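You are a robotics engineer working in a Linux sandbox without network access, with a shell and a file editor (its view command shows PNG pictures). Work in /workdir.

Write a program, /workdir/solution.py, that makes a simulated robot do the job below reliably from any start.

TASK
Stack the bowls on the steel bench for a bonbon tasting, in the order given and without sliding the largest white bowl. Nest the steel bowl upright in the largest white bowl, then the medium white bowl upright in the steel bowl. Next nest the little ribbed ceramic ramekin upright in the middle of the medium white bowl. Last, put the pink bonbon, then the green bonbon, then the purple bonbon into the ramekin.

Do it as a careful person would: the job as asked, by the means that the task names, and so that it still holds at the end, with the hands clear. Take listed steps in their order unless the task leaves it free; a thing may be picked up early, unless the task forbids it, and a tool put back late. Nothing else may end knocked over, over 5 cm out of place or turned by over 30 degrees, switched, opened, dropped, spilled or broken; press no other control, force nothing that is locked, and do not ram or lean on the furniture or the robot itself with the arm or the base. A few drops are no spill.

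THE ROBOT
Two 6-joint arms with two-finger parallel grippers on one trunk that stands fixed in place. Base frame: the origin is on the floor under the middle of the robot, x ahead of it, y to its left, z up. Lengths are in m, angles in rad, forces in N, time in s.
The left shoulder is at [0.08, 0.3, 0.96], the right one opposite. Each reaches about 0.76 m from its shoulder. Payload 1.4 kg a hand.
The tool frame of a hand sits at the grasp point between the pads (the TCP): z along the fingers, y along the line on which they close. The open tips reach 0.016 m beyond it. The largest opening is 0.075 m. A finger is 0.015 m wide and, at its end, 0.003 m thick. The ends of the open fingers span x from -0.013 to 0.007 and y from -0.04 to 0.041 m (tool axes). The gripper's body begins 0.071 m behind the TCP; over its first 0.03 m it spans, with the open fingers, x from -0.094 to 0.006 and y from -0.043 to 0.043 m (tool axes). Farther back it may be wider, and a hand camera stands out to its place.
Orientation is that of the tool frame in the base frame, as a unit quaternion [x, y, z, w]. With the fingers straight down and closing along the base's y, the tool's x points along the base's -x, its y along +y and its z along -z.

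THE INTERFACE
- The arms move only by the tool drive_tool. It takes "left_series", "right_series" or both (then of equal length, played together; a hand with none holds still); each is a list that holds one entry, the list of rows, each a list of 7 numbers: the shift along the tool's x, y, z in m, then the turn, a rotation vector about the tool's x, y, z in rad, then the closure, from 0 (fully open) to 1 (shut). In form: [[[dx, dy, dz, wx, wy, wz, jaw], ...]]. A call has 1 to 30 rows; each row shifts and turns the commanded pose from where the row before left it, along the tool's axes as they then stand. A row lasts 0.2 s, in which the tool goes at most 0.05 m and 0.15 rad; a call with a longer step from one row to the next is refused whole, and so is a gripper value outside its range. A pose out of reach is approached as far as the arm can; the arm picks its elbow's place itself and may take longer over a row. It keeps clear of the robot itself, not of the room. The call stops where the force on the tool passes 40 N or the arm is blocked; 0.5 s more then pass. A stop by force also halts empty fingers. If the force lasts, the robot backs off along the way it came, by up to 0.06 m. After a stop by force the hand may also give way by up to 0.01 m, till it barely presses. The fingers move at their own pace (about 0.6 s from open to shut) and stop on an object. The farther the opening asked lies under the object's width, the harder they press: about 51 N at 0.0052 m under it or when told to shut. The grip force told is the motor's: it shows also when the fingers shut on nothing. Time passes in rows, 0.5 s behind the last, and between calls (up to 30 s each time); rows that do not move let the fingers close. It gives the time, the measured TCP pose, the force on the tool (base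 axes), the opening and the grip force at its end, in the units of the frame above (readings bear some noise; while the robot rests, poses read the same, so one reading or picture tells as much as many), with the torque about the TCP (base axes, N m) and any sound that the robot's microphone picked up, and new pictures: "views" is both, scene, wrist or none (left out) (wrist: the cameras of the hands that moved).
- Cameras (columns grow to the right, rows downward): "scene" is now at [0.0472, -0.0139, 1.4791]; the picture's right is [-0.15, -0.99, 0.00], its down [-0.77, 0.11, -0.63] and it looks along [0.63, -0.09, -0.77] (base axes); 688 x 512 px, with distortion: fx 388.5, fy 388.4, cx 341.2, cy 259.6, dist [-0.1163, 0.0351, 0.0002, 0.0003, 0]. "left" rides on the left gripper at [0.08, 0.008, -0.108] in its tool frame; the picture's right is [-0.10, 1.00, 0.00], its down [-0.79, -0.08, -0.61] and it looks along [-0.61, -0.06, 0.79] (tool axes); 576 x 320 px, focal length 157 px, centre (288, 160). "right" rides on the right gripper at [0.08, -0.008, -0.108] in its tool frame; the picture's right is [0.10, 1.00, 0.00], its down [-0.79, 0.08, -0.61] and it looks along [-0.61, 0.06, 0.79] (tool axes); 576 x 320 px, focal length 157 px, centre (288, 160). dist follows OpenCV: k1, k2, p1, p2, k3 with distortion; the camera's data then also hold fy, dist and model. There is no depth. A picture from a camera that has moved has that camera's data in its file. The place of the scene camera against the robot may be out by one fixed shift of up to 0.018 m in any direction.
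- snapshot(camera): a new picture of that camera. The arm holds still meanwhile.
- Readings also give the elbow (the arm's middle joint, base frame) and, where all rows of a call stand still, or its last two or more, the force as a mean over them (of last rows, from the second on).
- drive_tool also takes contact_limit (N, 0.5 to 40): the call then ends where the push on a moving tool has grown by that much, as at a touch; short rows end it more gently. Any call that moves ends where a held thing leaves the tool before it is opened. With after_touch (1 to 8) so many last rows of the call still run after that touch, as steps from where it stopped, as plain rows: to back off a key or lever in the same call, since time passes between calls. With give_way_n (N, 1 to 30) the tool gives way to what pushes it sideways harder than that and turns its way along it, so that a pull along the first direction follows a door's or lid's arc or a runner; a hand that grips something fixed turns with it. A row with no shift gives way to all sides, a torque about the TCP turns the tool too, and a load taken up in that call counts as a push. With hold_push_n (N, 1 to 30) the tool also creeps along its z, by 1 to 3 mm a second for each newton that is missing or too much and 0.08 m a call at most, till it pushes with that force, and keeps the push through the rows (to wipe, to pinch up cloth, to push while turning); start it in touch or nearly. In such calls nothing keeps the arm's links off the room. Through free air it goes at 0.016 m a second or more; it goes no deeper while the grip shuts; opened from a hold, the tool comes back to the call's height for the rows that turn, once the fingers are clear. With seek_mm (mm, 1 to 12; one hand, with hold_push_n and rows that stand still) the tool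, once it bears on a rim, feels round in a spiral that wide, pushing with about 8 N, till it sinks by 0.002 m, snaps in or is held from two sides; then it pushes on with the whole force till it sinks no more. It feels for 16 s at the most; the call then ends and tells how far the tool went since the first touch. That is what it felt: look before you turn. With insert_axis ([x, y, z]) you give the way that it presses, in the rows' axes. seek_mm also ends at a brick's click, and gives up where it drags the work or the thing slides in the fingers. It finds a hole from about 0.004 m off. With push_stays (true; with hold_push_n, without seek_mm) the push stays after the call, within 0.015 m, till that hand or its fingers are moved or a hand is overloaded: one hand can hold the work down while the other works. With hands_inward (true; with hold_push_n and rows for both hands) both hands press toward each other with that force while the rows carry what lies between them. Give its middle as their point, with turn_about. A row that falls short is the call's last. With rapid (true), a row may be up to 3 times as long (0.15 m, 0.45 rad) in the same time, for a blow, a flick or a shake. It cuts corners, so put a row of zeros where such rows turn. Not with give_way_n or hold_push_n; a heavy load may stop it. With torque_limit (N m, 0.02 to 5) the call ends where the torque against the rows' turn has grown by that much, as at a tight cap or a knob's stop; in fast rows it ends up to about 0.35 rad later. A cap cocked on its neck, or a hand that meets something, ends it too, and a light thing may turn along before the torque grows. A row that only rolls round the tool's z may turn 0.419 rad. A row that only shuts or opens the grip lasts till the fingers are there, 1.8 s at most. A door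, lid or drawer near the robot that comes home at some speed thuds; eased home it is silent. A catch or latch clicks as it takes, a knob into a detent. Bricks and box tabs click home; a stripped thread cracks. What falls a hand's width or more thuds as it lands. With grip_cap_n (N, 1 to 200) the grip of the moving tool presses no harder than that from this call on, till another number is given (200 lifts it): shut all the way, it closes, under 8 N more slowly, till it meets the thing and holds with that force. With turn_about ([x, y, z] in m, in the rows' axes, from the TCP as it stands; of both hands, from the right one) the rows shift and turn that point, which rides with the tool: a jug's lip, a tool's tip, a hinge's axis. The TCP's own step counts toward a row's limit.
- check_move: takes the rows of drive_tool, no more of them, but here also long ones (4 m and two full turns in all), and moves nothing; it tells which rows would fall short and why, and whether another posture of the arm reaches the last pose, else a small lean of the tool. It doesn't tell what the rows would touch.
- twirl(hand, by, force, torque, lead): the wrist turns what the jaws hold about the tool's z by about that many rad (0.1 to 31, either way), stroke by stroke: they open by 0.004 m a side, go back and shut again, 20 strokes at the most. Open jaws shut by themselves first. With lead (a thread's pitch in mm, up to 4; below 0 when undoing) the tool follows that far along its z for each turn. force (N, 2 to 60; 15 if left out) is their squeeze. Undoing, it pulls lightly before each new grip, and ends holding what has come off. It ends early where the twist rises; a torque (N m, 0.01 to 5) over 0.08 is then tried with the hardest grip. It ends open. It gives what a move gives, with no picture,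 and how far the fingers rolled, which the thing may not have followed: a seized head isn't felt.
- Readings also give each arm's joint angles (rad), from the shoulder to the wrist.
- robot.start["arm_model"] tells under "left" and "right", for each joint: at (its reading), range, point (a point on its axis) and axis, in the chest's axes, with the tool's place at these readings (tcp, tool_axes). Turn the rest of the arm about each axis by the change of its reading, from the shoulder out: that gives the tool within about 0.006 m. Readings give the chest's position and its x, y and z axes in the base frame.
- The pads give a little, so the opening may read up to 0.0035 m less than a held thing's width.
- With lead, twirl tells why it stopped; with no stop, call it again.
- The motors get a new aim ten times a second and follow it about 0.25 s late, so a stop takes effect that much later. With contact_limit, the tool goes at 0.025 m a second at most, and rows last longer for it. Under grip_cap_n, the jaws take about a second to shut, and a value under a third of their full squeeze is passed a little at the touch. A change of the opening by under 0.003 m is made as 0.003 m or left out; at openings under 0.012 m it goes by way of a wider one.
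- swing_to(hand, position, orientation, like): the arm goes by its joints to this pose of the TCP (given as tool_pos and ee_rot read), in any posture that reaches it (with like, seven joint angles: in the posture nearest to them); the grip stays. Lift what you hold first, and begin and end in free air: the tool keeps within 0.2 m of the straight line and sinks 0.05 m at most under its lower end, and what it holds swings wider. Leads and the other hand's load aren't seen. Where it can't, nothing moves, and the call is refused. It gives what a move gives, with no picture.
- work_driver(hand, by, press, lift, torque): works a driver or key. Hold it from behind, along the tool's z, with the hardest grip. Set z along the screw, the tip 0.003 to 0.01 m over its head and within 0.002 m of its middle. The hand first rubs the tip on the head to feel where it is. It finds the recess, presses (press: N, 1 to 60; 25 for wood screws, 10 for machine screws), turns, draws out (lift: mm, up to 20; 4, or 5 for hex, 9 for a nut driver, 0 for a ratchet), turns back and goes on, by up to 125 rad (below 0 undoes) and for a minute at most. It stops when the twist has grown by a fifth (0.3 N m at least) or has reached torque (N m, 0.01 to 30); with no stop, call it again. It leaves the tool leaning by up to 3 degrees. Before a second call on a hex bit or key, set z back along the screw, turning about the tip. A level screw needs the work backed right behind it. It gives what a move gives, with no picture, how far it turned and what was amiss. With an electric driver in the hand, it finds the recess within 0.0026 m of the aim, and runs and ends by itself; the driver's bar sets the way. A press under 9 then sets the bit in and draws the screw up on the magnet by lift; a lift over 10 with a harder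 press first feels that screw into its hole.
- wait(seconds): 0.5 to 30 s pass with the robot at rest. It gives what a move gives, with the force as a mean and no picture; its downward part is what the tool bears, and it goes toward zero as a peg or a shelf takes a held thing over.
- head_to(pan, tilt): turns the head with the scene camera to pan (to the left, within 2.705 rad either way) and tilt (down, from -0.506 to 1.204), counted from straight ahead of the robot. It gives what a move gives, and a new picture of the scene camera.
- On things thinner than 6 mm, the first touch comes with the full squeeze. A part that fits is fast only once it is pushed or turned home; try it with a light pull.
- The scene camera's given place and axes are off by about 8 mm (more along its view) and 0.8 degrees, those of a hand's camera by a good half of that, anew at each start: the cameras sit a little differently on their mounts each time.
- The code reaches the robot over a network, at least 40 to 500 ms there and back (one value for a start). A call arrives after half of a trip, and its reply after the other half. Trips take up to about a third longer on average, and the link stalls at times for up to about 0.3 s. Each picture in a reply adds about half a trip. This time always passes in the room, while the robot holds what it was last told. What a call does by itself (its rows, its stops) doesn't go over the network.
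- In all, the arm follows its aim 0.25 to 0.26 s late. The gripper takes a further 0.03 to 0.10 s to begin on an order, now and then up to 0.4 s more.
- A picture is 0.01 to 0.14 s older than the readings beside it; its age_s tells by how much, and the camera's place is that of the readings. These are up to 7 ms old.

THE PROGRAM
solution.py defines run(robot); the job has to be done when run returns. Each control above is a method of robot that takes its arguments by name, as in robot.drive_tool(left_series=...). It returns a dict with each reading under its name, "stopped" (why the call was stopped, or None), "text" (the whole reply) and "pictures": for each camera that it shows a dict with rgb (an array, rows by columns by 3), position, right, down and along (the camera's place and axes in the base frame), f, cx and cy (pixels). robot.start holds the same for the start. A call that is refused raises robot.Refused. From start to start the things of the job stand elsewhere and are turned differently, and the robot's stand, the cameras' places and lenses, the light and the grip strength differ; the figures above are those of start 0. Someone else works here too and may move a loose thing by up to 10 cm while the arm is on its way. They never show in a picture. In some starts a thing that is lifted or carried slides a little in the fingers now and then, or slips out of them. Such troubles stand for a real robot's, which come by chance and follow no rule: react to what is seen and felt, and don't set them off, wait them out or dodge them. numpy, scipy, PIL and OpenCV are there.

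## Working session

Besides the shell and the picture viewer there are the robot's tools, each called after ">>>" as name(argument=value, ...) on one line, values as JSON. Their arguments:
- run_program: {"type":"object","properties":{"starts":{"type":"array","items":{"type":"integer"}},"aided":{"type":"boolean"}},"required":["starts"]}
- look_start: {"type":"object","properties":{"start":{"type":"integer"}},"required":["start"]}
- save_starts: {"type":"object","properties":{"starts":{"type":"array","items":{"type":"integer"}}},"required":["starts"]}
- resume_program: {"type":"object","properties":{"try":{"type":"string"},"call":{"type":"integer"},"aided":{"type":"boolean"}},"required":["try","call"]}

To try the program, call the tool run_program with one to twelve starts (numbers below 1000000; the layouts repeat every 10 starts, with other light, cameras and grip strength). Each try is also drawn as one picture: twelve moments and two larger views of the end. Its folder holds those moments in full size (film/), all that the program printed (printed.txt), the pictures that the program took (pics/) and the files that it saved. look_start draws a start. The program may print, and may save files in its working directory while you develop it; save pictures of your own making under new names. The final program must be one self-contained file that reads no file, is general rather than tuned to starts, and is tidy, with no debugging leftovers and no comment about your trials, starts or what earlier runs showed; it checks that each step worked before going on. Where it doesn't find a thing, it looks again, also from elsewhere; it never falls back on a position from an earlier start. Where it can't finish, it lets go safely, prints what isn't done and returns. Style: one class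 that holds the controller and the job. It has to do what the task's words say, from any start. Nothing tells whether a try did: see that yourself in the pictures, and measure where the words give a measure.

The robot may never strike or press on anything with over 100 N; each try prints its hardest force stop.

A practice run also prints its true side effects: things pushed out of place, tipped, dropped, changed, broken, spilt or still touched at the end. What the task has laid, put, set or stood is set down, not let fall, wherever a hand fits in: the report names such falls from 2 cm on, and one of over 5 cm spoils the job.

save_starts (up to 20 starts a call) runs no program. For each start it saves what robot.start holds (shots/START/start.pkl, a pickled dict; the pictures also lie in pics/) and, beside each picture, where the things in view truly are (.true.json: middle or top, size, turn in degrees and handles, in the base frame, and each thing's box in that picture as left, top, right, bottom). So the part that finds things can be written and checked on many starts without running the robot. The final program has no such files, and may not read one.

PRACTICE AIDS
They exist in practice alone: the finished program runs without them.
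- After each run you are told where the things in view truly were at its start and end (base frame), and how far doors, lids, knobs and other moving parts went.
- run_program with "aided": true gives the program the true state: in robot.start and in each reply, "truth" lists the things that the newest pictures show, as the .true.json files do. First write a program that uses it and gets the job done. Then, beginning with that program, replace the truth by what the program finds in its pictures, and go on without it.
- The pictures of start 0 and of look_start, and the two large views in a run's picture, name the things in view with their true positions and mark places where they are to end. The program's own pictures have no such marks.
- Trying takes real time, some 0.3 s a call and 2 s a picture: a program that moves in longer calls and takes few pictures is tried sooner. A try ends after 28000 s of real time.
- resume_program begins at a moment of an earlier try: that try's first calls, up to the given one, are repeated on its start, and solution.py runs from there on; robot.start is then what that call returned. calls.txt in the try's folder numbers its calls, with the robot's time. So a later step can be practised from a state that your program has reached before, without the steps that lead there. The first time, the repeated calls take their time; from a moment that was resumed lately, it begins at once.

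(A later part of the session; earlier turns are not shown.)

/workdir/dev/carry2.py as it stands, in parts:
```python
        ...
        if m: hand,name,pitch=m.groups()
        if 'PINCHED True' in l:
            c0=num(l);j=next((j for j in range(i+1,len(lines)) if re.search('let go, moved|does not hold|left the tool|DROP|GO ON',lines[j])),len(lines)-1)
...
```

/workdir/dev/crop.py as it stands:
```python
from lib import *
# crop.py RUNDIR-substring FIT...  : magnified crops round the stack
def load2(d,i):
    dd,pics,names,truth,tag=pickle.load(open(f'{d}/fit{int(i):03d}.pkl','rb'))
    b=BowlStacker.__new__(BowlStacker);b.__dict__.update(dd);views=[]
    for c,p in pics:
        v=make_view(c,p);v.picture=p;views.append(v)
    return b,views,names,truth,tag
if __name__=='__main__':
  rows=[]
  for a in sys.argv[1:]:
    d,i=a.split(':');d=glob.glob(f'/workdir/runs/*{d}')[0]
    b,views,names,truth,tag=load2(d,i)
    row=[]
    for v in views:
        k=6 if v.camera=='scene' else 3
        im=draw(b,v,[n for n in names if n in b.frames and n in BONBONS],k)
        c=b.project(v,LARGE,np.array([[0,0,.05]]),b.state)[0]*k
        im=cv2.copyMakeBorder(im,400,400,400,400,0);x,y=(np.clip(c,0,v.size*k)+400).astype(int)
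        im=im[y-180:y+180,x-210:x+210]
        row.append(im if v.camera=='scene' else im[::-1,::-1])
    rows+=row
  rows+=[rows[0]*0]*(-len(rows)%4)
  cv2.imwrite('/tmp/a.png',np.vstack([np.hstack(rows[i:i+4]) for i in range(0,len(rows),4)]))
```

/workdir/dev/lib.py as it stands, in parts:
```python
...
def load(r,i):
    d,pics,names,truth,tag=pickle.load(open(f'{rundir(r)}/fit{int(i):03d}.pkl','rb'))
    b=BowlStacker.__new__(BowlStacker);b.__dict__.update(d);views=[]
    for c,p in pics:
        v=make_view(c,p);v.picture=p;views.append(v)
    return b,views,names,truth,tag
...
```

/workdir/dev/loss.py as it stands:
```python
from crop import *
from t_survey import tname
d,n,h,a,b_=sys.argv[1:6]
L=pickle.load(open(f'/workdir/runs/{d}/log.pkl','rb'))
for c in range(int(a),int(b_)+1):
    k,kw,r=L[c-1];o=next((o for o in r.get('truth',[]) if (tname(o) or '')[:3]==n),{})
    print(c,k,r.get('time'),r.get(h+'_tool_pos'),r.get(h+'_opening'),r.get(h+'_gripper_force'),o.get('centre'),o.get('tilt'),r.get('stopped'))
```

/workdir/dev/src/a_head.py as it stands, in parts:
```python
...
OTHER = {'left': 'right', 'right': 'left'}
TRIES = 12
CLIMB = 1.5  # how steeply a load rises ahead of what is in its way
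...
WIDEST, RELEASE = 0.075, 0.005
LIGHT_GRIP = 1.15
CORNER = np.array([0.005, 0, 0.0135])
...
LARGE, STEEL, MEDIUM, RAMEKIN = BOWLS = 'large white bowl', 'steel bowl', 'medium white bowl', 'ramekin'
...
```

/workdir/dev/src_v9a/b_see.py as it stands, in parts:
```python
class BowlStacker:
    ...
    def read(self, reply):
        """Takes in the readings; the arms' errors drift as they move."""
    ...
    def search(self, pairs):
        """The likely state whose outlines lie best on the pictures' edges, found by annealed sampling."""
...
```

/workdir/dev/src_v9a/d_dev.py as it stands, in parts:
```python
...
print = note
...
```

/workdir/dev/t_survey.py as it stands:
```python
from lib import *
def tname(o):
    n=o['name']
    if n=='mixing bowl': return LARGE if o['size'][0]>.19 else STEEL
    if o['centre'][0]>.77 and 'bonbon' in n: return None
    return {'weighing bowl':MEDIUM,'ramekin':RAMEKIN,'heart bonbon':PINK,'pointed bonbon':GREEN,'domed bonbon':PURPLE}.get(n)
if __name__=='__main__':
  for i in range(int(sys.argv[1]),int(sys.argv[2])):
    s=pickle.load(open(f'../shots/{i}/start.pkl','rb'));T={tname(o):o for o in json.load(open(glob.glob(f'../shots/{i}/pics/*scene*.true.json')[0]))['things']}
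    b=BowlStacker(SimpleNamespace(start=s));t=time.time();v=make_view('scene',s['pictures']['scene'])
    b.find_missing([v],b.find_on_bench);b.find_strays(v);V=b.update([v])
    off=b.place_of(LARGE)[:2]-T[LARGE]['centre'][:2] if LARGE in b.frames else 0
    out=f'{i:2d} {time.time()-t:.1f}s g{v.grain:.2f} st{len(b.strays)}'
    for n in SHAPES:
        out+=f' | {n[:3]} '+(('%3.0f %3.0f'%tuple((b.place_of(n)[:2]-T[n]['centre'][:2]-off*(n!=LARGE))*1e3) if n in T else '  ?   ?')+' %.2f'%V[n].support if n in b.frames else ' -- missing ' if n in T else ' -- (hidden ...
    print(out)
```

```bash
cd /workdir/dev; sed -i "s/if 'PINCHED True' in l:/if 'PINCHED True' in l and hand:/; s/TAKE (\\\\w+) (\\\\w+ \\\\w+) pitch (\\\\d+)/TAKE (\\\\w+) (\\\\w+ \\\\w+).*pitch (\\\\d+)/" carry2.py; python carry2.py 032 033 034 035 036 037 038 040 041 2>&1 | cut -c1-150
```

```text
pin 37 F after lift, quartiles [1.32 1.6  2.   2.3  2.54]
   0 037:47 pin r32 ok   o27.4 1.3 0.6 0.8 | 0.4 0.5 1.1 0.6 0.6 1.1 0.9
   1 037:48 pin r48 ok   o29.1 1.4 1.0 1.0 | 1.3 0.9 1.1 0.9 0.8 1.1 1.2
   2 040:42 pin r48 ok   o27.3 1.2 1.0 | 0.8 1.0 0.9 1.4 1.2 0.8 1.0
   3 041:55 pin r48 ok   o30.9 1.2 0.9 1.2 | 1.4 1.0 1.0 1.2 1.3 0.7 0.9
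   4 040:45 pin r48 ok   o30.6 1.5 1.2 1.4 | 1.6 1.3 1.1 1.5 2.2 1.5 1.9
   5 040:47 pin r48 ok   o27.7 1.6 1.4 | 1.4 1.3 1.6 1.6 1.4 2.1 1.3
   6 034:32 pin r48 ok   o27.9 1.8 1.5 | 1.1 1.2 1.1 1.2 1.3 1.5 1.2
   7 037:44 pin r44 ok   o28.1 1.6 1.3 1.5 | 1.7 1.4 1.3 1.2 0.9 1.5 1.4
   8 034:31 pin r48 ok   o27.2 1.4 1.9 1.6 | 1.7 2.0 2.0 1.0 1.6 1.6 2.3
   16 040:49 pin r48 othr o30.2 1.8 2.0 1.8 | 
   18 040:43 pin r44 othr o28.1 2.6 2.9 2.0 | 
   27 034:33 pin r48 LOST o28.7 2.6 2.4 2.3 | 2.6 2.5 2.5 2.8 2.4 2.7 2.3
   30 037:44 pin r48 othr o28.4 2.6 2.6 2.4 | 2.9 2.5 1.9 2.0 2.5 2.6 2.6
gre 48 F after lift, quartiles [0.88 1.4  2.   2.5  3.03]
   0 034:33 gre l48 LOST o27.6 1.5 0.1 0.0 | 
   1 040:47 gre r48 othr o29.2 1.3 0.8 1.6 0.0 | 
   2 040:40 gre l44 LOST o26.8 1.3 0.2 0.6 | 0.1
   3 040:46 gre l48 ok   o28.1 2.2 0.7 0.6 | 0.5 1.3 0.6 0.5 0.8 1.2 0.9
   4 041:55 gre l44 ok   o28.5 1.5 1.7 0.6 | 1.6 1.4 0.8 0.9 1.0 1.6 1.1 bench
   5 034:31 gre l44 ok   o29.2 1.7 1.3 1.0 | 2.4 2.0 1.8 1.7 1.2 1.7 2.4 bench
   6 041:51 gre r48 LOST o28.9 1.4 1.2 1.0 | 0.1
   7 041:58 gre l44 ok   o28.1 1.7 1.6 1.0 | 1.4 1.1 1.9 1.7 1.5 1.6 1.5 bench
   8 041:54 gre r44 ok   o27.7 1.7 1.4 1.2 | 1.8 1.7 1.1 1.0 1.3 1.3 1.8
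   9 040:45 gre r48 othr o27.9 2.1 2.7 1.6 1.3 | 
   30 040:42 gre l48 othr o27.3 2.4 1.7 1.9 2.2 | 
pur 45 F after lift, quartiles [0.  1.  1.7 2.1 2.7]
   0 034:33 pur l24 LOST o28.7 1.3 0.1 0.0 | 
   1 034:33 pur r40 LOST o26.9 1.3 0.1 0.0 | 
   2 037:48 pur l32 LOST o24.4 2.0 0.1 0.0 | 
   3 037:48 pur l32 LOST o26.0 1.2 0.1 0.0 | 
   4 037:48 pur l32 LOST o26.6 1.3 0.0 | 
   5 040:48 pur l32 LOST o26.3 1.5 0.0 0.0 | 
   6 040:48 pur l32 LOST o28.6 1.3 0.0 | 
   7 037:43 pur l28 LOST o27.4 1.5 0.1 0.1 | 
   8 034:38 pur l32 LOST o28.5 2.2 0.0 0.2 | 
   9 037:48 pur l32 LOST o23.2 1.2 0.0 0.2 | 
   12 041:53 pur l28 LOST o25.6 1.9 1.9 1.2 | 0.0
   20 040:46 pur l28 othr o28.1 1.2 1.2 1.6 1.6 | 
   23 040:44 pur r44 othr o27.5 1.9 2.1 1.9 1.7 | 
   34 040:40 pur l28 othr o27.6 2.2 2.5 2.2 | 
```

```bash
cd /workdir/dev; cat > steps.py <<'EOF'
from crop import *
from t_survey import tname
import re
seqs={'pin':[],'gre':[],'pur':[]}
for d in sorted(sum([glob.glob(f'/workdir/runs/{int(r):03d}_start*') for r in sys.argv[1:]],[])):
    try: lines=open(d+'/dev.txt').read().split('\n'); L=pickle.load(open(d+'/log.pkl','rb'))
    except Exception: continue
    hand=name=None;num=lambda l:int(l[1:].split()[0])
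    for i,l in enumerate(lines):
        m=re.search(r'TAKE (\w+) (\w+ \w+).*pitch (\d+)',l)
        if m: hand,name,pitch=m.groups()
        if 'CLOSED IN' in l: c0=num(l)
        if 'PINCHED' in l and hand:
            S=[(r[hand+'_opening']*1e3,r[hand+'_gripper_force']) for k,kw,r in L[c0:num(l)] if kw.get('grip_cap_n')==2]
            seqs[name[:3]].append((d[14:17]+':'+d.split('start')[1],S,'True' in l))
for n,Q in seqs.items():
    last=np.array([S[-1][1] for _,S,ok in Q if ok and S]);mx=np.array([max(f for o,f in S) for _,S,ok in Q if S])
    print(n,len(Q),'ok',len(last),'last F',np.percentile(last,[10,25,50,75,90,100]).round(1),'max F',np.sort(mx)[-8:])
    P=[(S[k][1],S[k+1][1],S[k][0]-S[k+1][0]) for _,S,ok in Q for k in range(len(S)-1) if 0.7<=S[k][1]<=1.6 and S[k][0]<31.5 and 0.2<S[k][0]-S[k+1][0]]
    print('   ',' '.join(f'{a}>{b}({c:.1f})' for a,b,c in sorted(P)))
EOF
python steps.py 034 035 036 037 038 039 040 041; grep -il "dent\|broke\|crack\|spoil" /workdir/runs/0[34]*/*.txt | head; ls /workdir/runs/041_start50
```

```text
pin 41 ok 39 last F [0.1 1.2 1.7 2.2 2.4 3.1] max F [2.3 2.4 2.4 2.4 2.5 2.5 2.6 3.1]
    0.7>0.1(1.1) 0.7>2.1(0.5) 0.8>1.8(0.7) 0.9>1.5(0.5) 0.9>2.1(0.7) 0.9>2.4(0.8) 1.0>1.5(0.8) 1.0>2.6(0.6) 1.1>2.4(0.8) 1.2>1.3(0.7) 1.2>2.4(0.3) 1.4>2.2(0.4) 1.4>3.1(0.3)
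gre 69 ok 48 last F [0.  0.1 1.6 2.3 2.9 3.6] max F [2.9 2.9 2.9 2.9 3.1 3.2 3.6 4.2]
    0.7>0.0(1.2) 0.7>0.9(0.5) 0.7>1.4(0.7) 0.7>1.6(0.7) 0.7>2.3(0.8) 0.7>3.1(1.2) 0.8>0.0(1.0) 0.8>0.0(1.2) 0.8>0.1(1.1) 0.8>0.3(1.1) 0.8>0.5(1.1) 0.8>0.8(1.0) 0.8>1.1(0.7) 0.8>1.7(0.6) 0.8>2.0(0.7) 0.8>2.9(0.5) 0.9>0.3(0.8) 0.9>2.1(0.6) 0.9>2.4(0.6) 1.1>0.0(0.9) 1.1>0.2(1.0) 1.1>0.5(0.8) 1.1>2.2(0.4) 1.2>3.2(0.5) 1.4>2.3(0.3) 1.4>2.5(0.3)
pur 67 ok 45 last F [0.  0.1 1.6 2.1 2.5 3.2] max F [2.5 2.6 2.7 2.7 3.  3.2 3.9 4.5]
    0.8>1.3(0.6) 0.8>1.4(0.7) 1.0>1.4(0.8) 1.0>1.7(0.8) 1.0>2.1(0.6) 1.1>0.7(0.9) 1.1>1.4(0.4) 1.1>1.9(0.6) 1.1>2.0(0.4) 1.1>3.2(0.6) 1.4>0.6(1.1) 1.5>1.0(1.1) 1.6>2.1(0.7)
calls.txt
dev.txt
film
film.png
fingleft0.68.pkl
fingright0.68.pkl
fit000.pkl
fit001.pkl
fit002.pkl
fit003.pkl
fit004.pkl
fit005.pkl
fit006.pkl
fit007.pkl
fit008.pkl
fit009.pkl
fit010.pkl
fit011.pkl
fit012.pkl
fit013.pkl
fit014.pkl
fit015.pkl
fit016.pkl
fit017.pkl
fit018.pkl
fit019.pkl
fit020.pkl
fit021.pkl
fit022.pkl
fit023.pkl
fit024.pkl
fit025.pkl
fit026.pkl
fit027.pkl
fit028.pkl
fit029.pkl
fit030.pkl
fit031.pkl
fit032.pkl
fit033.pkl
fit034.pkl
fit035.pkl
fit036.pkl
fit037.pkl
fit038.pkl
fit039.pkl
fit040.pkl
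fit041.pkl
fit042.pkl
fit043.pkl
fit044.pkl
fit045.pkl
fit046.pkl
fit047.pkl
fit048.pkl
fit049.pkl
fit050.pkl
fit051.pkl
fit052.pkl
fit053.pkl
fit054.pkl
fit055.pkl
fit056.pkl
log.pkl
pics
printed.txt
solution.py
```

```bash
cd /workdir/dev; cat >> carry2.py <<'EOF'
for n in 'pin','gre','pur':
    print(n,' '.join(sorted(re.search(r' o(\d\S+)',r[2])[1]+('' if 'ok  ' in r[2] or 'othr' in r[2] else '!' if r[2].endswith('| ') else '!!') for r in rows if r[0]==n)))
EOF
python carry2.py 032 033 034 035 036 037 038 040 041 2>&1 | tail -3
```

```text
pin 26.9 26.9 27.1 27.2 27.2 27.2 27.3 27.4 27.4 27.7 27.7 27.8 27.9 27.9 27.9 28.0 28.1 28.1 28.1 28.4 28.4 28.6 28.6 28.7!! 28.8 28.8 28.9 28.9 29.1 30.1 30.2 30.2 30.3 30.4 30.6 30.6 30.9
gre 23.8 25.6 26.2 26.6 26.6 26.8 26.8!! 26.9 27.0 27.3 27.3 27.4 27.5 27.5 27.5 27.6 27.6 27.6 27.6! 27.7 27.7 27.7 27.7 27.8 27.9 27.9 27.9 27.9 28.0 28.0 28.1 28.1 28.1 28.1 28.3 28.3 28.4 28.5 28.8 28.8 28.8 28.9 28.9!! 29.1 29.2 29.2 29.2 29.2
pur 23.2! 24.4! 25.5 25.6!! 25.9 26.0! 26.3 26.3! 26.6 26.6! 26.7 26.9 26.9! 27.2 27.4 27.4 27.4! 27.5 27.5 27.6 27.6 27.6 27.6 27.6 27.7 27.7 27.7 27.7 27.9 27.9 27.9 28.0 28.0 28.0 28.0 28.1 28.1 28.1 28.3 28.5! 28.6! 28.7 28.7! 29.2 29.3
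```

```bash
cd /workdir/dev; sed -i 's/^LIGHT_GRIP = 1.15/LIGHT_GRIP = 1.45/; s/^TRIES = 12/TRIES = 15/' src/a_head.py; rm -rf src_v9a; cp -r src src_v9; ./build.sh
```

```text
1587 ../solution.py
```

>>> run_program(starts=[60,61,62,63,64,65,66,67,68,69], aided=true)

```text
start 60: the program ran to its end; ended at 405 s after 319 calls; force stops 0; side effects: none; picture: runs/043_start60/film.png
truly, at the start (base frame, m): mixing bowl middle [0.594, -0.348, 0.938], turned 139.0 degrees; mixing bowl middle [0.581, -0.038, 0.943], turned -171.0 degrees; weighing bowl middle [0.64, 0.16, 0.935], turned 0.0 degrees; ramekin middle [0.61, 0.351, 0.923], turned 132.0 degrees; heart bonbon middle [0.544, -0.197, 0.907], turned -180.0 degrees; pointed bonbon middle [0.531, 0.236, 0.912], turned -146.0 degrees; domed bonbon middle [0.517, 0.135, 0.909], turned -129.0 degrees; round bonbon middle [0.6, 0.48, 0.91], turned 0.0 degrees; domed bonbon middle [0.829, 0.385, 0.913], turned -100.0 degrees; open gift box middle [0.84, 0.23, 0.916], turned -90.0 degrees
truly, at the end (base frame, m): mixing bowl middle [0.577, -0.04, 0.945], turned 177.0 degrees; mixing bowl middle [0.58, -0.038, 0.943], turned -171.0 degrees; weighing bowl middle [0.579, -0.039, 0.949], turned -28.0 degrees; ramekin middle [0.58, -0.039, 0.944], turned 94.0 degrees; heart bonbon middle [0.585, -0.015, 0.936], turned -171.0 degrees; pointed bonbon middle [0.598, -0.045, 0.941], turned -121.0 degrees; domed bonbon middle [0.568, -0.046, 0.938], turned -70.0 degrees; round bonbon middle [0.6, 0.48, 0.91], turned 0.0 degrees

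start 61: the program ran to its end; ended at 539 s after 426 calls; force stops 0; side effects: none; picture: runs/043_start61/film.png
truly, at the start (base frame, m): mixing bowl middle [0.711, -0.399, 0.938], turned -163.0 degrees; mixing bowl middle [0.69, -0.06, 0.943], turned 0.0 degrees; weighing bowl middle [0.746, 0.182, 0.935], turned 87.0 degrees; ramekin middle [0.657, 0.369, 0.923], turned -126.0 degrees; heart bonbon middle [0.59, -0.182, 0.907], turned 0.0 degrees; pointed bonbon middle [0.566, 0.141, 0.912], turned -48.0 degrees; domed bonbon middle [0.627, 0.132, 0.909], turned 29.0 degrees; round bonbon middle [0.65, 0.48, 0.91], turned 0.0 degrees
truly, at the end (base frame, m): mixing bowl middle [0.689, -0.067, 0.945], turned -147.0 degrees; mixing bowl middle [0.688, -0.06, 0.943], turned -1.0 degrees; weighing bowl middle [0.687, -0.062, 0.949], turned 70.0 degrees; ramekin middle [0.686, -0.062, 0.944], turned -129.0 degrees; heart bonbon middle [0.703, -0.053, 0.936], turned -80.0 degrees; domed bonbon middle [0.69, -0.09, 0.94], turned 21.0 degrees; round bonbon middle [0.65, 0.48, 0.91], turned 0.0 degrees

start 62: the program ran to its end; ended at 512 s after 349 calls; force stops 0; side effects: none; picture: runs/043_start62/film.png
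truly, at the start (base frame, m): mixing bowl middle [0.687, -0.357, 0.938], turned 92.0 degrees; mixing bowl middle [0.64, -0.06, 0.943], turned 0.0 degrees; weighing bowl middle [0.685, 0.137, 0.935], turned -83.0 degrees; ramekin middle [0.565, 0.283, 0.923], turned 87.0 degrees; heart bonbon middle [0.515, -0.287, 0.907], turned -93.0 degrees; pointed bonbon middle [0.516, 0.179, 0.912], turned 179.0 degrees; domed bonbon middle [0.527, 0.072, 0.909], turned 162.0 degrees; round bonbon middle [0.6, 0.48, 0.91], turned 0.0 degrees; domed bonbon middle [0.829, 0.385, 0.913], turned -100.0 degrees; open gift box middle [0.84, 0.23, 0.916], turned -90.0 degrees
truly, at the end (base frame, m): mixing bowl middle [0.644, -0.061, 0.945], turned 122.0 degrees; mixing bowl middle [0.64, -0.06, 0.943], turned 0.0 degrees; weighing bowl middle [0.648, -0.062, 0.949], turned -114.0 degrees; ramekin middle [0.647, -0.063, 0.944], turned 65.0 degrees; heart bonbon middle [0.646, -0.047, 0.936], turned -82.0 degrees; pointed bonbon middle [0.667, -0.074, 0.947], turned -164.0 degrees; domed bonbon middle [0.626, -0.061, 0.946], turned 153.0 degrees; round bonbon middle [0.6, 0.48, 0.91], turned 0.0 degrees

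start 63: the program ran to its end; ended at 483 s after 351 calls; force stops 0; side effects: none; picture: runs/043_start63/film.png
truly, at the start (base frame, m): mixing bowl middle [0.675, -0.392, 0.938], turned 83.0 degrees; mixing bowl middle [0.584, -0.062, 0.943], turned 102.0 degrees; weighing bowl middle [0.64, 0.16, 0.935], turned 0.0 degrees; ramekin middle [0.587, 0.397, 0.923], turned -20.0 degrees; heart bonbon middle [0.601, -0.262, 0.907], turned 163.0 degrees; pointed bonbon middle [0.599, 0.286, 0.912], turned 10.0 degrees; domed bonbon middle [0.518, 0.139, 0.909], turned 81.0 degrees; round bonbon middle [0.6, 0.48, 0.91], turned 0.0 degrees; domed bonbon middle [0.829, 0.385, 0.913], turned -100.0 degrees
truly, at the end (base frame, m): mixing bowl middle [0.584, -0.061, 0.945], turned 119.0 degrees; mixing bowl middle [0.584, -0.062, 0.943], turned 102.0 degrees; weighing bowl middle [0.586, -0.061, 0.949], turned -35.0 degrees; ramekin middle [0.586, -0.062, 0.944], turned -57.0 degrees; heart bonbon middle [0.591, -0.043, 0.936], turned -180.0 degrees; pointed bonbon middle [0.6, -0.074, 0.941], turned 2.0 degrees; round bonbon middle [0.6, 0.48, 0.91], turned 0.0 degrees

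start 64: the program ran to its end; ended at 575 s after 384 calls; force stops 0; side effects: none; picture: runs/043_start64/film.png
truly, at the start (base frame, m): mixing bowl middle [0.625, -0.5, 0.938], turned 163.0 degrees; mixing bowl middle [0.64, -0.16, 0.943], turned 0.0 degrees; weighing bowl middle [0.668, 0.123, 0.935], turned 118.0 degrees; ramekin middle [0.7, 0.347, 0.923], turned -85.0 degrees; heart bonbon middle [0.521, -0.322, 0.907], turned 30.0 degrees; pointed bonbon middle [0.526, 0.072, 0.912], turned 126.0 degrees; domed bonbon middle [0.616, -0.02, 0.909], turned 172.0 degrees; domed bonbon middle [0.829, 0.285, 0.913], turned -100.0 degrees; domed bonbon middle [0.828, 0.347, 0.913], turned -105.0 degrees; domed bonbon middle [0.826, 0.411, 0.913], turned -92.0 degrees
truly, at the end (base frame, m): mixing bowl middle [0.639, -0.163, 0.945], turned -174.0 degrees; mixing bowl middle [0.638, -0.16, 0.943], turned -1.0 degrees; weighing bowl middle [0.634, -0.162, 0.949], turned 142.0 degrees; ramekin middle [0.634, -0.161, 0.944], turned -113.0 degrees; heart bonbon middle [0.646, -0.145, 0.936], turned 21.0 degrees; pointed bonbon middle [0.643, -0.17, 0.947], turned 37.0 degrees; domed bonbon middle [0.617, -0.162, 0.938], turned 171.0 degrees

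start 65: the program ran to its end; ended at 830 s after 617 calls; force stops 0; side effects: none; picture: runs/043_start65/film.png
truly, at the start (base frame, m): mixing bowl middle [0.582, -0.401, 0.938], turned -88.0 degrees; mixing bowl middle [0.64, -0.11, 0.943], turned 0.0 degrees; weighing bowl middle [0.67, 0.11, 0.935], turned -167.0 degrees; ramekin middle [0.678, 0.277, 0.923], turned 56.0 degrees; heart bonbon middle [0.531, -0.272, 0.907], turned 165.0 degrees; domed bonbon middle [0.533, 0.119, 0.909], turned -101.0 degrees; round bonbon middle [0.6, 0.43, 0.91], turned 0.0 degrees; domed bonbon middle [0.829, 0.335, 0.913], turned -100.0 degrees; domed bonbon middle [0.828, 0.397, 0.913], turned -105.0 degrees
truly, at the end (base frame, m): mixing bowl middle [0.638, -0.108, 0.945], turned -57.0 degrees; mixing bowl middle [0.638, -0.11, 0.943], turned 0.0 degrees; weighing bowl middle [0.638, -0.103, 0.949], turned 166.0 degrees; ramekin middle [0.638, -0.103, 0.944], turned 58.0 degrees; heart bonbon middle [0.652, -0.081, 0.943], turned 148.0 degrees; pointed bonbon middle [0.654, -0.113, 0.941], turned -99.0 degrees; domed bonbon middle [0.622, -0.101, 0.938], turned -129.0 degrees; round bonbon middle [0.6, 0.43, 0.91], turned 0.0 degrees

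start 66: the program ran to its end; ended at 561 s after 438 calls; force stops 0; side effects: none; picture: runs/043_start66/film.png
truly, at the start (base frame, m): mixing bowl middle [0.677, -0.273, 0.938], turned -109.0 degrees; mixing bowl middle [0.64, -0.01, 0.943], turned 0.0 degrees; weighing bowl middle [0.67, 0.207, 0.935], turned 66.0 degrees; ramekin middle [0.61, 0.399, 0.923], turned 179.0 degrees; heart bonbon middle [0.633, -0.135, 0.907], turned 0.0 degrees; pointed bonbon middle [0.513, 0.17, 0.912], turned 179.0 degrees; domed bonbon middle [0.525, 0.124, 0.909], turned -177.0 degrees; round bonbon middle [0.6, 0.53, 0.91], turned 0.0 degrees; open gift box middle [0.84, 0.28, 0.916], turned -90.0 degrees
truly, at the end (base frame, m): mixing bowl middle [0.644, -0.013, 0.945], turned -94.0 degrees; mixing bowl middle [0.64, -0.01, 0.943], turned 0.0 degrees; weighing bowl middle [0.646, -0.011, 0.949], turned 45.0 degrees; ramekin middle [0.646, -0.01, 0.944], turned 164.0 degrees; heart bonbon middle [0.658, 0.007, 0.936], turned -19.0 degrees; pointed bonbon middle [0.662, -0.024, 0.941], turned 165.0 degrees; domed bonbon middle [0.63, -0.013, 0.938], turned -93.0 degrees; round bonbon middle [0.6, 0.53, 0.91], turned 0.0 degrees

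start 67: the program ran to its end; ended at 486 s after 347 calls; force stops 0; side effects: none; picture: runs/043_start67/film.png
truly, at the start (base frame, m): mixing bowl middle [0.707, -0.208, 0.938], turned -89.0 degrees; mixing bowl middle [0.69, -0.01, 0.943], turned 0.0 degrees; weighing bowl middle [0.722, 0.205, 0.935], turned -177.0 degrees; ramekin middle [0.74, 0.437, 0.923], turned -65.0 degrees; heart bonbon middle [0.575, -0.195, 0.907], turned 100.0 degrees; domed bonbon middle [0.565, 0.123, 0.909], turned -16.0 degrees; round bonbon middle [0.65, 0.53, 0.91], turned 0.0 degrees
truly, at the end (base frame, m): mixing bowl middle [0.692, -0.015, 0.945], turned -76.0 degrees; mixing bowl middle [0.69, -0.01, 0.943], turned 0.0 degrees; weighing bowl middle [0.694, -0.011, 0.949], turned 177.0 degrees; ramekin middle [0.694, -0.011, 0.944], turned -123.0 degrees; heart bonbon middle [0.71, -0.003, 0.936], turned 11.0 degrees; pointed bonbon middle [0.699, -0.031, 0.947], turned 23.0 degrees

start 68: the program ran to its end; ended at 504 s after 333 calls; force stops 0; side effects: none; picture: runs/043_start68/film.png
truly, at the start (base frame, m): mixing bowl middle [0.722, -0.327, 0.938], turned -11.0 degrees; mixing bowl middle [0.647, -0.088, 0.943], turned 173.0 degrees; weighing bowl middle [0.713, 0.152, 0.935], turned -87.0 degrees; ramekin middle [0.682, 0.343, 0.923], turned 148.0 degrees; heart bonbon middle [0.562, -0.251, 0.907], turned -98.0 degrees; domed bonbon middle [0.598, 0.166, 0.909], turned -124.0 degrees; round bonbon middle [0.65, 0.48, 0.91], turned 0.0 degrees
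truly, at the end (base frame, m): mixing bowl middle [0.646, -0.092, 0.945], turned 12.0 degrees; mixing bowl middle [0.646, -0.089, 0.943], turned 172.0 degrees; weighing bowl middle [0.643, -0.09, 0.949], turned -102.0 degrees; ramekin middle [0.642, -0.089, 0.944], turned 125.0 degrees; heart bonbon middle [0.647, -0.067, 0.936], turned -122.0 degrees; pointed bonbon middle [0.627, -0.092, 0.939], turned -55.0 degrees; domed bonbon middle [0.655, -0.106, 0.938], turned -98.0 degrees; round bonbon middle [0.65, 0.48, 0.91], turned 0.0 degrees

start 69: the program ran to its end; ended at 815 s after 509 calls; force stops 0; side effects: none; picture: runs/043_start69/film.png
truly, at the start (base frame, m): mixing bowl middle [0.648, -0.429, 0.938], turned -72.0 degrees; mixing bowl middle [0.64, -0.11, 0.943], turned 0.0 degrees; weighing bowl middle [0.64, 0.11, 0.935], turned 0.0 degrees; ramekin middle [0.567, 0.324, 0.923], turned 75.0 degrees; heart bonbon middle [0.524, -0.238, 0.907], turned 177.0 degrees; pointed bonbon middle [0.634, 0.218, 0.912], turned -79.0 degrees; domed bonbon middle [0.517, 0.081, 0.909], turned -146.0 degrees; round bonbon middle [0.6, 0.43, 0.91], turned 0.0 degrees; domed bonbon middle [0.829, 0.335, 0.913], turned -100.0 degrees; domed bonbon middle [0.828, 0.397, 0.913], turned -105.0 degrees
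truly, at the end (base frame, m): mixing bowl middle [0.64, -0.115, 0.945], turned -43.0 degrees; mixing bowl middle [0.638, -0.11, 0.943], turned -1.0 degrees; weighing bowl middle [0.64, -0.119, 0.949], turned -23.0 degrees; ramekin middle [0.639, -0.119, 0.944], turned 18.0 degrees; heart bonbon middle [0.646, -0.099, 0.936], turned -178.0 degrees; pointed bonbon middle [0.657, -0.129, 0.941], turned 129.0 degrees; domed bonbon middle [0.632, -0.123, 0.946], turned 160.0 degrees; round bonbon middle [0.6, 0.43, 0.91], turned 0.0 degrees
```

```bash
cd /workdir/dev; python summ.py 043 | cut -c1-620; cat > endpos.py <<'EOF'
from crop import *
from t_survey import tname
# last true places of the bonbons, from the ramekin's middle, and the call at which they were last listed
for d in sorted(sum([glob.glob(f'/workdir/runs/{int(r):03d}_start*') for r in sys.argv[1:]],[])):
    L=pickle.load(open(d+'/log.pkl','rb'));T={};drop={}
    for c,(k,kw,r) in enumerate(L,1):
        for o in r.get('truth',[]) or []:
            if tname(o): T[tname(o)]=(np.array(o['centre']),c,o.get('tilt'))
    print(d[-2:],len(L),*[f'{n[:3]} r{np.linalg.norm((T[n][0]-T[RAMEKIN][0])[:2])*1e3:.0f} z{T[n][0][2]:.3f} t{T[n][2]} @{T[n][1]} |' for n in BONBONS])
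EOF
python endpos.py 043; grep -h "is not seen;\|Not done" ../runs/043*/dev.txt
```

```text
S60: | f3 ste.r53 o4.1 h3t0 | f13 med.l56 o5.3 h4t0 | f22 ram.l48 o6.1 h4t0 | f30 pin.r48 o28.7/2.7 h6t0 | f38 gre.l44 o28.6/1.7 h10t7 | f46 pur.l32 o27.5/2.2 h23t14 {real 1394 cpu 66 robot 405}
S61: | f3 ste.r57 o2.9 h6t0 | f12 med.l68 o3.2 h3t0 | f20 ram.l60 o5.8 h17t10 | f28 pin.r44 o27.4/2.5 h25t21 | f36 gre.l44 o27.7/1.9 >bench h0t0 | f44 gre.r48 o28.4/1.7 h27t14 {The green is not seen where it was expected.} PEERin_bowls | f55 pur.l36 o27.7/1.8 h36t35 {real 1746 cpu 58 robot 539}
S62: | f3 ste.r57 o4.4 h4t0 | f12 med.l64 o4.9 h2t0 | f21 ram.l60 o6.5 h9t0 | f30 pin.r48 o26.5/2.7 h13t7 | f38 gre.l48 {The green is not seen where it was expected.} | f42 gre.l48 o28.6/1.8 h21t14 | f50 pur.r40 o28.1/2.1 h22t7 {real 1676 cpu 64 robot 511}
S63: | f3 ste.r46 o2.6 h0t0 | f12 med.l64 o2.6 h2t0 | f21 ram.l52 o6.2 h7t0 | f29 pin.r48 o28.5/2.4 h6t0 | f37 gre.l44 o28.5/1.8 h14t14 | f45 pur.r44 o27.4/2.8 h19t10 {The purple is not seen where it was expected.} PEERin_bowls {real 1585 cpu 66 robot 483}
S64: | f3 ste.r46 o4.4 h2t0 | f12 med.r68 o4.8 h5t0 | f21 ram.l60 o6.3 >bench h0t0 | f29 ram.r60 o6.3 h7t0 | f38 pin.r48 o28.9/2.0 h3t0 | f46 gre.r44 o27.4/2.6 h15t7 | f55 pur.r44 o27.8/2.0 h22t0 {The purple is not seen where it was expected.} PEERin_bowls {real 1947 cpu 64 robot 575}
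S65: | f3 ste.r50 o4.4 h0t0 | f13 med.l64 o4.2 h3t0 | f23 ram.l60 o6.4 h18t6 | f31 pin.r48 o29.3/1.7 {The right does not hold the pink.} h12t7 PEERin_bowls | f42 gre.l44 o27.9/2.6 >bench h0t0 | f50 gre.r44 o27.7/2.1 h15t14 | f58 pur.l32 o27.4/1.9 >bench h0t0 | f66 pur.r36 o25.2/0.1 {The right has no good grip on the purple.} | f70 pur.r36 o25.4/0.1 {The right has no good grip on the purple.} | f74 pur.r36 o27.5/3.2 h19t7 {The purple is not seen where it was expected.} PEERin_bowls {real 2568 cpu 94 robot 830}
S66: | f3 ste.r50 o3.6 h1t0 | f12 med.l60 o4.8 h2t0 | f20 ram.l52 o6.4 h6t0 | f28 pin.r48 o28.0/1.6 h13t7 | f36 gre.l44 o27.6/1.8 h17t14 | f44 pur.l24 o27.6/1.6 h25t28 {The purple is not seen where it was expected.} PEERin_bowls {real 1764 cpu 65 robot 561}
S67: | f3 ste.r61 o3.4 h6t0 | f12 med.l64 o3.8 h4t0 | f21 ram.l60 o6.5 h16t10 | f29 pin.r48 o27.7/2.7 h19t14 | f37 gre.l48 o27.3/2.5 h28t21 | f46 pur.l40 o28.1/1.8 h33t21 {The purple is not seen where it was expected.} PEERin_bowls {real 1570 cpu 53 robot 486}
S68: | f3 ste.r57 o4.8 h4t0 | f12 med.l64 o4.0 h3t0 | f20 ram.l60 o6.2 h12t0 | f28 pin.r44 o28.4/3.4 h9t7 | f36 gre.l48 o28.4/1.8 {The left does not hold the green.} h19t14 PEERin_bowls | f43 pur.l36 o27.2/2.2 h19t28 PEERin_bowls {real 1588 cpu 55 robot 504}
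S69: | f3 ste.r53 o4.6 h2t0 | f11 med.r64 o2.9 h3t0 | f20 ram.l60 o6.2 >bench h0t0 | f28 ram.r52 o6.2 h6t0 | f36 pin.r48 o26.9/1.9 h5t0 | f44 gre.l44 o28.2/1.7 >bench h0t0 | f52 gre.r44 o27.5/2.1 h18t14 | f60 pur.r40 o27.0/2.5 h20t0 PEERin_bowls {real 2562 cpu 77 robot 815}
60 319 pin r25 z0.936 t0 @319 | gre r19 z0.941 t0 @319 | pur r14 z0.938 t0 @319 |
61 426 pin r19 z0.936 t0 @426 | gre r21 z0.939 t108 @426 | pur r28 z0.940 t158 @426 |
62 349 pin r16 z0.936 t0 @349 | gre r23 z0.947 t35 @349 | pur r21 z0.946 t42 @349 |
63 351 pin r20 z0.936 t0 @351 | gre r18 z0.941 t0 @351 | pur r22 z0.938 t0 @351 |
64 384 pin r20 z0.936 t0 @384 | gre r13 z0.947 t41 @384 | pur r17 z0.938 t0 @384 |
65 617 pin r26 z0.943 t90 @617 | gre r19 z0.941 t0 @617 | pur r16 z0.938 t0 @617 |
66 438 pin r21 z0.936 t0 @438 | gre r21 z0.941 t0 @438 | pur r16 z0.938 t0 @438 |
67 347 pin r18 z0.936 t0 @347 | gre r21 z0.947 t32 @347 | pur r21 z0.938 t0 @347 |
68 333 pin r23 z0.936 t0 @333 | gre r15 z0.939 t108 @333 | pur r21 z0.938 t0 @333 |
69 509 pin r21 z0.936 t0 @509 | gre r21 z0.941 t0 @509 | pur r8 z0.946 t50 @509 |
```

```bash
cd /workdir/dev; cat > carry3.py <<'EOF'
from crop import *
from t_survey import tname
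import re
rows=[]
for d in sorted(sum([glob.glob(f'/workdir/runs/{int(r):03d}_start*') for r in sys.argv[1:]],[])):
    try: lines=open(d+'/dev.txt').read().split('\n'); L=pickle.load(open(d+'/log.pkl','rb'))
    except Exception: continue
    hand=name=None;num=lambda l:int(l[1:].split()[0])
    for i,l in enumerate(lines):
        m=re.search(r'TAKE (\w+) (\w+ \w+).*pitch (\d+)',l)
        if m: hand,name,pitch=m.groups()
        if 'PINCHED True' in l and hand:
            c0=num(l);j=next((j for j in range(i+1,len(lines)) if re.search('let go, moved|does not hold|left the tool|DROP|GO ON',lines[j])),len(lines)-1)
            res='ok  ' if 'let go' in lines[j] else 'SLIP' if 'left the tool' in lines[j] else 'LOST' if 'not hold' in lines[j] else 'othr'
            c1=num(next(x for x in lines[j:] if x.startswith('[')))-(res=='ok  ') if res!='othr' else c0
            k=max(k for k in range(c0) if L[k][1].get('grip_cap_n')==2)
            ask=(1-L[k][1][hand+'_series'][0][0][6])*75;before=L[k-1][2][hand+'_opening']*1e3;got=L[k][2][hand+'_opening']*1e3
            R=[(r[hand+'_opening']*1e3,r[hand+'_gripper_force']) for _,kw,r in L[c0-1:c1] if hand+'_gripper_force' in r]
            lay=any('LAY' in x for x in lines[i:j])
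            if res!='othr' and lay: rows.append((ask-got,f"{d[14:17]}:{d.split('start')[1]:>2} {name[:3]} {res} from {before:.1f} ask {ask:.1f} got {got:.1f} F{L[k][2][hand+'_gripper_force']} ask-got {ask-got:.1f} | "+(' '.join('%.1f/%.1f'%x for x in R) if res!='ok  ' or np.ptp([o for o,f in R])>.5 else '')))
rows.sort();print(len(rows),'ask-got of all:',' '.join('%.1f'%r[0]+('' if 'ok  ' in r[1] else '!') for r in rows))
for r in rows:
    if not r[1].endswith('| '): print(r[1][:330])
EOF
python carry3.py 034 035 036 037 038 040 041 043
```

```text
Traceback (most recent call last):
  File "/workdir/dev/carry3.py", line 17, in <module>
    ask=(1-L[k][1][hand+'_series'][0][0][6])*75;before=L[k-1][2][hand+'_opening']*1e3;got=L[k][2][hand+'_opening']*1e3
                                                       ~~~~~~~~~^^^^^^^^^^^^^^^^^
KeyError: 'right_opening'
```

```bash
cd /workdir/dev; sed -i "s/before=L\[k-1\]\[2\]\[hand+'_opening'\]\*1e3/before=L[k-1][2].get(hand+'_opening',0)*1e3/" carry3.py; python carry3.py 034 035 036 037 038 040 041 043
```

```text
144 ask-got of all: -0.6 -0.5 -0.5 -0.4 -0.4 -0.4 -0.4! -0.4 -0.3 -0.3 -0.2 -0.2 -0.1 -0.1 -0.1 0.1 0.2 0.2 0.2 0.3 0.3 0.3 0.3 0.4 0.4 0.4 0.4 0.5 0.5 0.5 0.6 0.6 0.7 1.0 1.1 1.1 1.2! 1.2 1.2 1.2 1.2 1.2 1.2 1.2 1.2 1.2 1.2 1.2 1.2 1.2 1.2 1.2 1.2 1.2 1.2! 1.2 1.2 1.2 1.3 1.3 1.3 1.3 1.3 1.3 1.3 1.3 1.3 1.3 1.3 1.3 1.3 1.3 1.3 1.3 1.3 1.3 1.3 1.4 1.4 1.4 1.4 1.4 1.4 1.4 1.4 1.4 1.4 1.4 1.4 1.4 1.4 1.4 1.4 1.4! 1.4 1.4 1.4 1.4 1.4 1.5 1.5 1.5 1.5 1.5 1.5 1.5 1.5 1.5 1.5 1.5 1.5 1.5 1.5 1.5 1.5 1.5 1.6 1.6 1.6 1.6 1.6 1.6 1.6 1.6 1.6 1.6 1.6 1.6 1.6 1.6 1.6! 1.6 1.6 1.6 1.6 1.6 1.7 1.7 1.7 1.7 1.7 1.7 1.8! 1.8
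034:33 pin LOST from 29.0 ask 37.7 got 38.1 F0.1 ask-got -0.4 | 28.7/2.6 28.7/2.4 28.7/2.3 28.7/2.6 28.7/2.5 28.7/2.5 28.7/2.8 28.7/2.4 28.7/2.7 28.7/2.3 28.0/0.0 28.0/0.2 28.0/0.1 28.0/0.1 28.0/0.0 28.0/0.0 28.0/0.1
041:53 pur LOST from 31.0 ask 26.8 got 25.6 F2.1 ask-got 1.2 | 25.6/1.9 25.6/1.9 25.6/1.2 25.2/0.0 25.2/0.2 25.2/0.1 25.2/0.0 25.2/0.1
043:68 gre LOST from 33.8 ask 29.6 got 28.4 F2.0 ask-got 1.2 | 28.4/1.8 28.4/1.7 28.4/2.5 28.0/0.1 28.0/0.0 28.0/0.1 28.0/0.1 28.0/0.1
043:65 pin LOST from 35.0 ask 30.8 got 29.4 F1.7 ask-got 1.4 | 29.3/1.7 29.3/1.5 29.3/1.6 29.3/1.9 29.3/1.8 29.3/1.3 29.3/1.8 29.3/1.7 29.3/1.8 29.3/1.5 31.9/0.1 30.9/2.7 28.9/0.0 28.8/0.0 28.8/0.0 31.7/0.1 28.7/0.0
041:51 gre LOST from 34.7 ask 30.5 got 28.9 F1.7 ask-got 1.6 | 28.9/1.4 28.9/1.2 28.9/1.0 31.6/0.1 28.6/0.2 28.6/0.1 28.6/0.0 28.6/0.1
040:40 gre LOST from 32.8 ask 28.6 got 26.8 F1.2 ask-got 1.8 | 26.8/1.3 26.8/0.2 26.8/0.6 26.4/0.1 29.6/0.1 26.4/0.1 26.4/0.1 29.2/0.4
```

```bash
cd /workdir/dev; grep -B24 -A1 "does not hold" ../runs/043_start65/dev.txt | cut -c1-200 | grep -v "^--" | tail -22; grep -B6 "does not hold" ../runs/043_start68/dev.txt | cut -c1-200
```

```text
[169   229s]     touch 0.9 -> 0.2
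[171   229s]   fit34 lar 91/- ste 66/- med 82/- ram 80/- pin -/100 gre 100/0x pur 100/100 | pin err [ 0.6 -6.4 -0.2] tilt 0/0 rel [-107.0 -162.0  -36.0] lar [ 638.0 -110.0]
[171   229s]     CLOSED IN along 1.9 side -0.1 up 1.5
[189   248s]     jaws r 30.8 -> 29.4 F 1.7 moved [0.0 0.0 0.0]
[190   249s]     ease, moved [-0.0  0.1  0.2] bias [-4.5 -2.9  0.9  1.7  0.6 -5.0]
[191   250s]     PINCHED True 29.3 F 1.7
[193   253s]     move r to [ 518.9 -268.5  934.7] miss [-0.1 -0.1 -1.5] 0.2deg lean 0 calls 2 bias [-4 -5 -4  3  1 -6]
[195   253s]   fit35 lar 91/- ste 67/- med 82/- ram 77/- pin -/100 gre 100/0x pur 100/100 | pin err [ 1.8 -6.2  1.6] tilt 0/0 rel [-108.0 -162.0  -19.0] lar [ 638.0 -110.0]
[195   253s] LAY right pink bonbon ramekin
[195   253s]   release cost 6.3 at [ 6.0 15.0  5.7] tilt 0
[196   259s]     move r to [632.2 -82.3 994.9] miss [ 0.7 -1.0 -1.6] 0.5deg lean 3 calls 1 bias [-3 -9  2 -1  1 -1]
[198   259s]   fit36 lar 99/79 ste 73/81 med 77/76 ram 65/- gre 100/100 pur 100/100 | pin err [-5.0 -6.7 -0.9] tilt 2/2 rel [ 5.0 18.0 34.0] lar [ 638.0 -110.0]
[198   259s]   release cost 7.7 at [ 9.0 15.0 10.8] tilt 7
[200   262s]     move r to [634.9 -82.2 997.9] miss [0.5 0.2 0.1] 0.2deg lean 0 calls 2 bias [ -2 -11   3  -4   1   2]
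[202   265s]     move r to [634.9 -82.2 994.0] miss [ 0.1 -0.9 -0.7] 0.2deg lean 0 calls 2 bias [ -2 -11   8  -7  -3   2]
[204   265s]   fit37 lar 99/73 ste 76/81 med 74/57 ram 74/36x pin -/100 gre 100/100 pur 100/100 | pin err [-5.2 -7.1 -1.5] tilt 7/7 rel [16.0 24.0 48.0] lar [ 638.0 -110.0]
[204   265s]   release cost 7.2 at [ 6.0 18.0 11.9] tilt 7
[206   270s]     move r to [632.8 -80.1 994.6] miss [ 0.4  1.1 -1.3] 0.1deg lean 3 calls 2 bias [ -3 -12   4  -4  -6  -4]
[209   276s]     move r to [633.0 -80.0 968.8] miss [-1.2 -0.7  0.0] 0.1deg lean 1 calls 3 bias [ -1   1 -12   9  -7  -1]
[211   276s]   fit38 lar 97/75 ste 62/- med 82/- ram 71/- gre 100/- pur 100/- | pin err [-13.1  -4.3  18.6] tilt 7/90 rel [16.0 26.0  0.0] lar [ 638.0 -110.0]
The right hand does not hold the pink bonbon.
[215   281s] GO ON
[233   333s]     PINCHED True 28.4 F 1.8
[235   336s]     move l to [551.2 366.6 933.6] miss [ 0.0  0.7 -2.0] 0.2deg lean 0 calls 2 bias [  1   0 -10   4  -2  -4]
[237   336s]   fit39 lar 95/95 ste 70/- med 79/- ram 80/- pin 100/- gre -/100 pur 100/100 | gre err [-13.2  -2.2  -1.2] tilt 1/0 rel [-78.0 437.0 -15.0] lar [646.0 -89.0]
[237   336s] LAY left green bonbon ramekin
[237   336s]   release cost 10.4 at [ 15.0 -12.0  19.1] tilt 14
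[238   343s]     move l to [647.5 -80.5 991.6] miss [-0.6 -0.9 -0.6] 0.8deg lean 3 calls 1 bias [ 1 -4 -1 -3  1  2]
The left hand does not hold the green bonbon.
```

```bash
cd /workdir/dev; python loss.py 043_start65 pin right 203 214; python loss.py 043_start68 gre left 233 240; python - <<'EOF'
import pickle
L=pickle.load(open('/workdir/runs/043_start65/log.pkl','rb'))
for c in (207,208,209):
    print(c,len(L[c-1][1]['right_series'][0]),[round(r[6],4) for r in L[c-1][1]['right_series'][0]][:3],L[c-1][2]['text'][:420].replace('\n',' ; '))
EOF
```

```text
203 snapshot None None None None [0.654, -0.086, 0.991] 7 None
204 snapshot None None None None [0.654, -0.086, 0.991] 7 None
205 drive_tool 269.1 [0.6487, -0.0858, 0.9821] 0.0293 1.8 [0.643, -0.076, 0.987] 10 None
206 drive_tool 270.1 [0.6494, -0.0849, 0.9825] 0.0293 1.5 [0.644, -0.075, 0.987] 10 None
207 drive_tool 272.3 [0.6523, -0.0875, 0.9651] 0.0319 0.1 [0.655, -0.084, 0.944] 89 None
208 drive_tool 274.0 [0.6467, -0.0869, 0.9557] 0.0309 2.7 [0.655, -0.084, 0.943] 90 None
209 drive_tool 275.6 [0.6477, -0.0867, 0.9576] 0.0289 0.0 [0.654, -0.084, 0.943] 90 None
210 snapshot None None None None [0.654, -0.084, 0.943] 90 None
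211 snapshot None None None None [0.654, -0.084, 0.943] 90 None
212 wait 278.0 [0.6485, -0.0867, 0.9588] 0.0288 0.0 [0.654, -0.084, 0.943] 90 None
213 wait 279.1 [0.6483, -0.0866, 0.9586] 0.0288 0.0 [0.654, -0.084, 0.943] 90 None
214 wait 280.3 [0.6492, -0.0864, 0.956] 0.0317 0.1 [0.654, -0.083, 0.943] 90 None
233 wait 333.4 [0.5631, 0.3535, 0.9212] 0.0284 1.8 [0.568, 0.348, 0.912] 0 None
234 drive_tool 334.7 [0.5618, 0.353, 0.9361] 0.0284 1.7 [0.567, 0.348, 0.926] 0 None
235 drive_tool 335.9 [0.563, 0.3542, 0.9372] 0.0284 2.5 [0.568, 0.348, 0.928] 0 None
236 snapshot None None None None [0.568, 0.348, 0.928] 0 None
237 snapshot None None None None [0.568, 0.348, 0.928] 0 None
238 drive_tool 343.4 [0.6356, -0.1062, 1.0056] 0.028 0.1 [0.63, -0.094, 0.939] 108 None
239 wait 344.6 [0.6361, -0.1059, 1.0068] 0.028 0.0 [0.63, -0.094, 0.939] 108 None
240 wait 345.8 [0.6361, -0.106, 1.0067] 0.028 0.1 [0.63, -0.094, 0.939] 108 None
207 4 [0.5893, 0.5893, 0.5893] time: 272.3 ; left_tool_pos: [0.2706, 0.5703, 1.1098] ; left_ee_rot: [-0.38, 0.879, 0.095, 0.272] ; left_ft_force: [-0.2, -1.2, -0.8] ; left_ft_torque: [0.03, -0.03, 0.07] ; left_opening: 0.0134 ; left_gripper_force: 0.1 ; left_joint angles: [-0.951, 0.009, 0.0, 1.347, 1.211, 1.457, -0.101] ; left_elbow: [0.073, 0.3179, 1.2241] ; right_tool_pos: [0.6523, -0.0875, 0.9651] ; right_ee_rot: [-0.403, 0.803, 0.176, 0.402] ; right_ft_force: [10.
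208 2 [0.5893, 0.5893] time: 274.0 ; left_tool_pos: [0.2706, 0.5703, 1.1099] ; left_ee_rot: [-0.38, 0.879, 0.095, 0.272] ; left_ft_force: [-0.4, -1.9, -0.4] ; left_ft_torque: [0.03, 0.01, 0.06] ; left_opening: 0.0134 ; left_gripper_force: 0.0 ; left_joint angles: [-0.951, 0.009, 0.0, 1.347, 1.211, 1.457, -0.101] ; left_elbow: [0.073, 0.3179, 1.2241] ; right_tool_pos: [0.6467, -0.0869, 0.9557] ; right_ee_rot: [-0.403, 0.809, 0.181, 0.388] ; right_ft_force: [-15.
209 2 [0.5893, 0.5893] time: 275.6 ; left_tool_pos: [0.2706, 0.5703, 1.1099] ; left_ee_rot: [-0.38, 0.879, 0.095, 0.272] ; left_ft_force: [-0.9, -1.5, -0.8] ; left_ft_torque: [0.07, -0.01, 0.07] ; left_opening: 0.0134 ; left_gripper_force: 0.0 ; left_joint angles: [-0.951, 0.009, 0.0, 1.347, 1.211, 1.457, -0.101] ; left_elbow: [0.073, 0.3179, 1.2241] ; right_tool_pos: [0.6477, -0.0867, 0.9576] ; right_ee_rot: [-0.402, 0.808, 0.18, 0.391] ; right_ft_force: [-3.6
```

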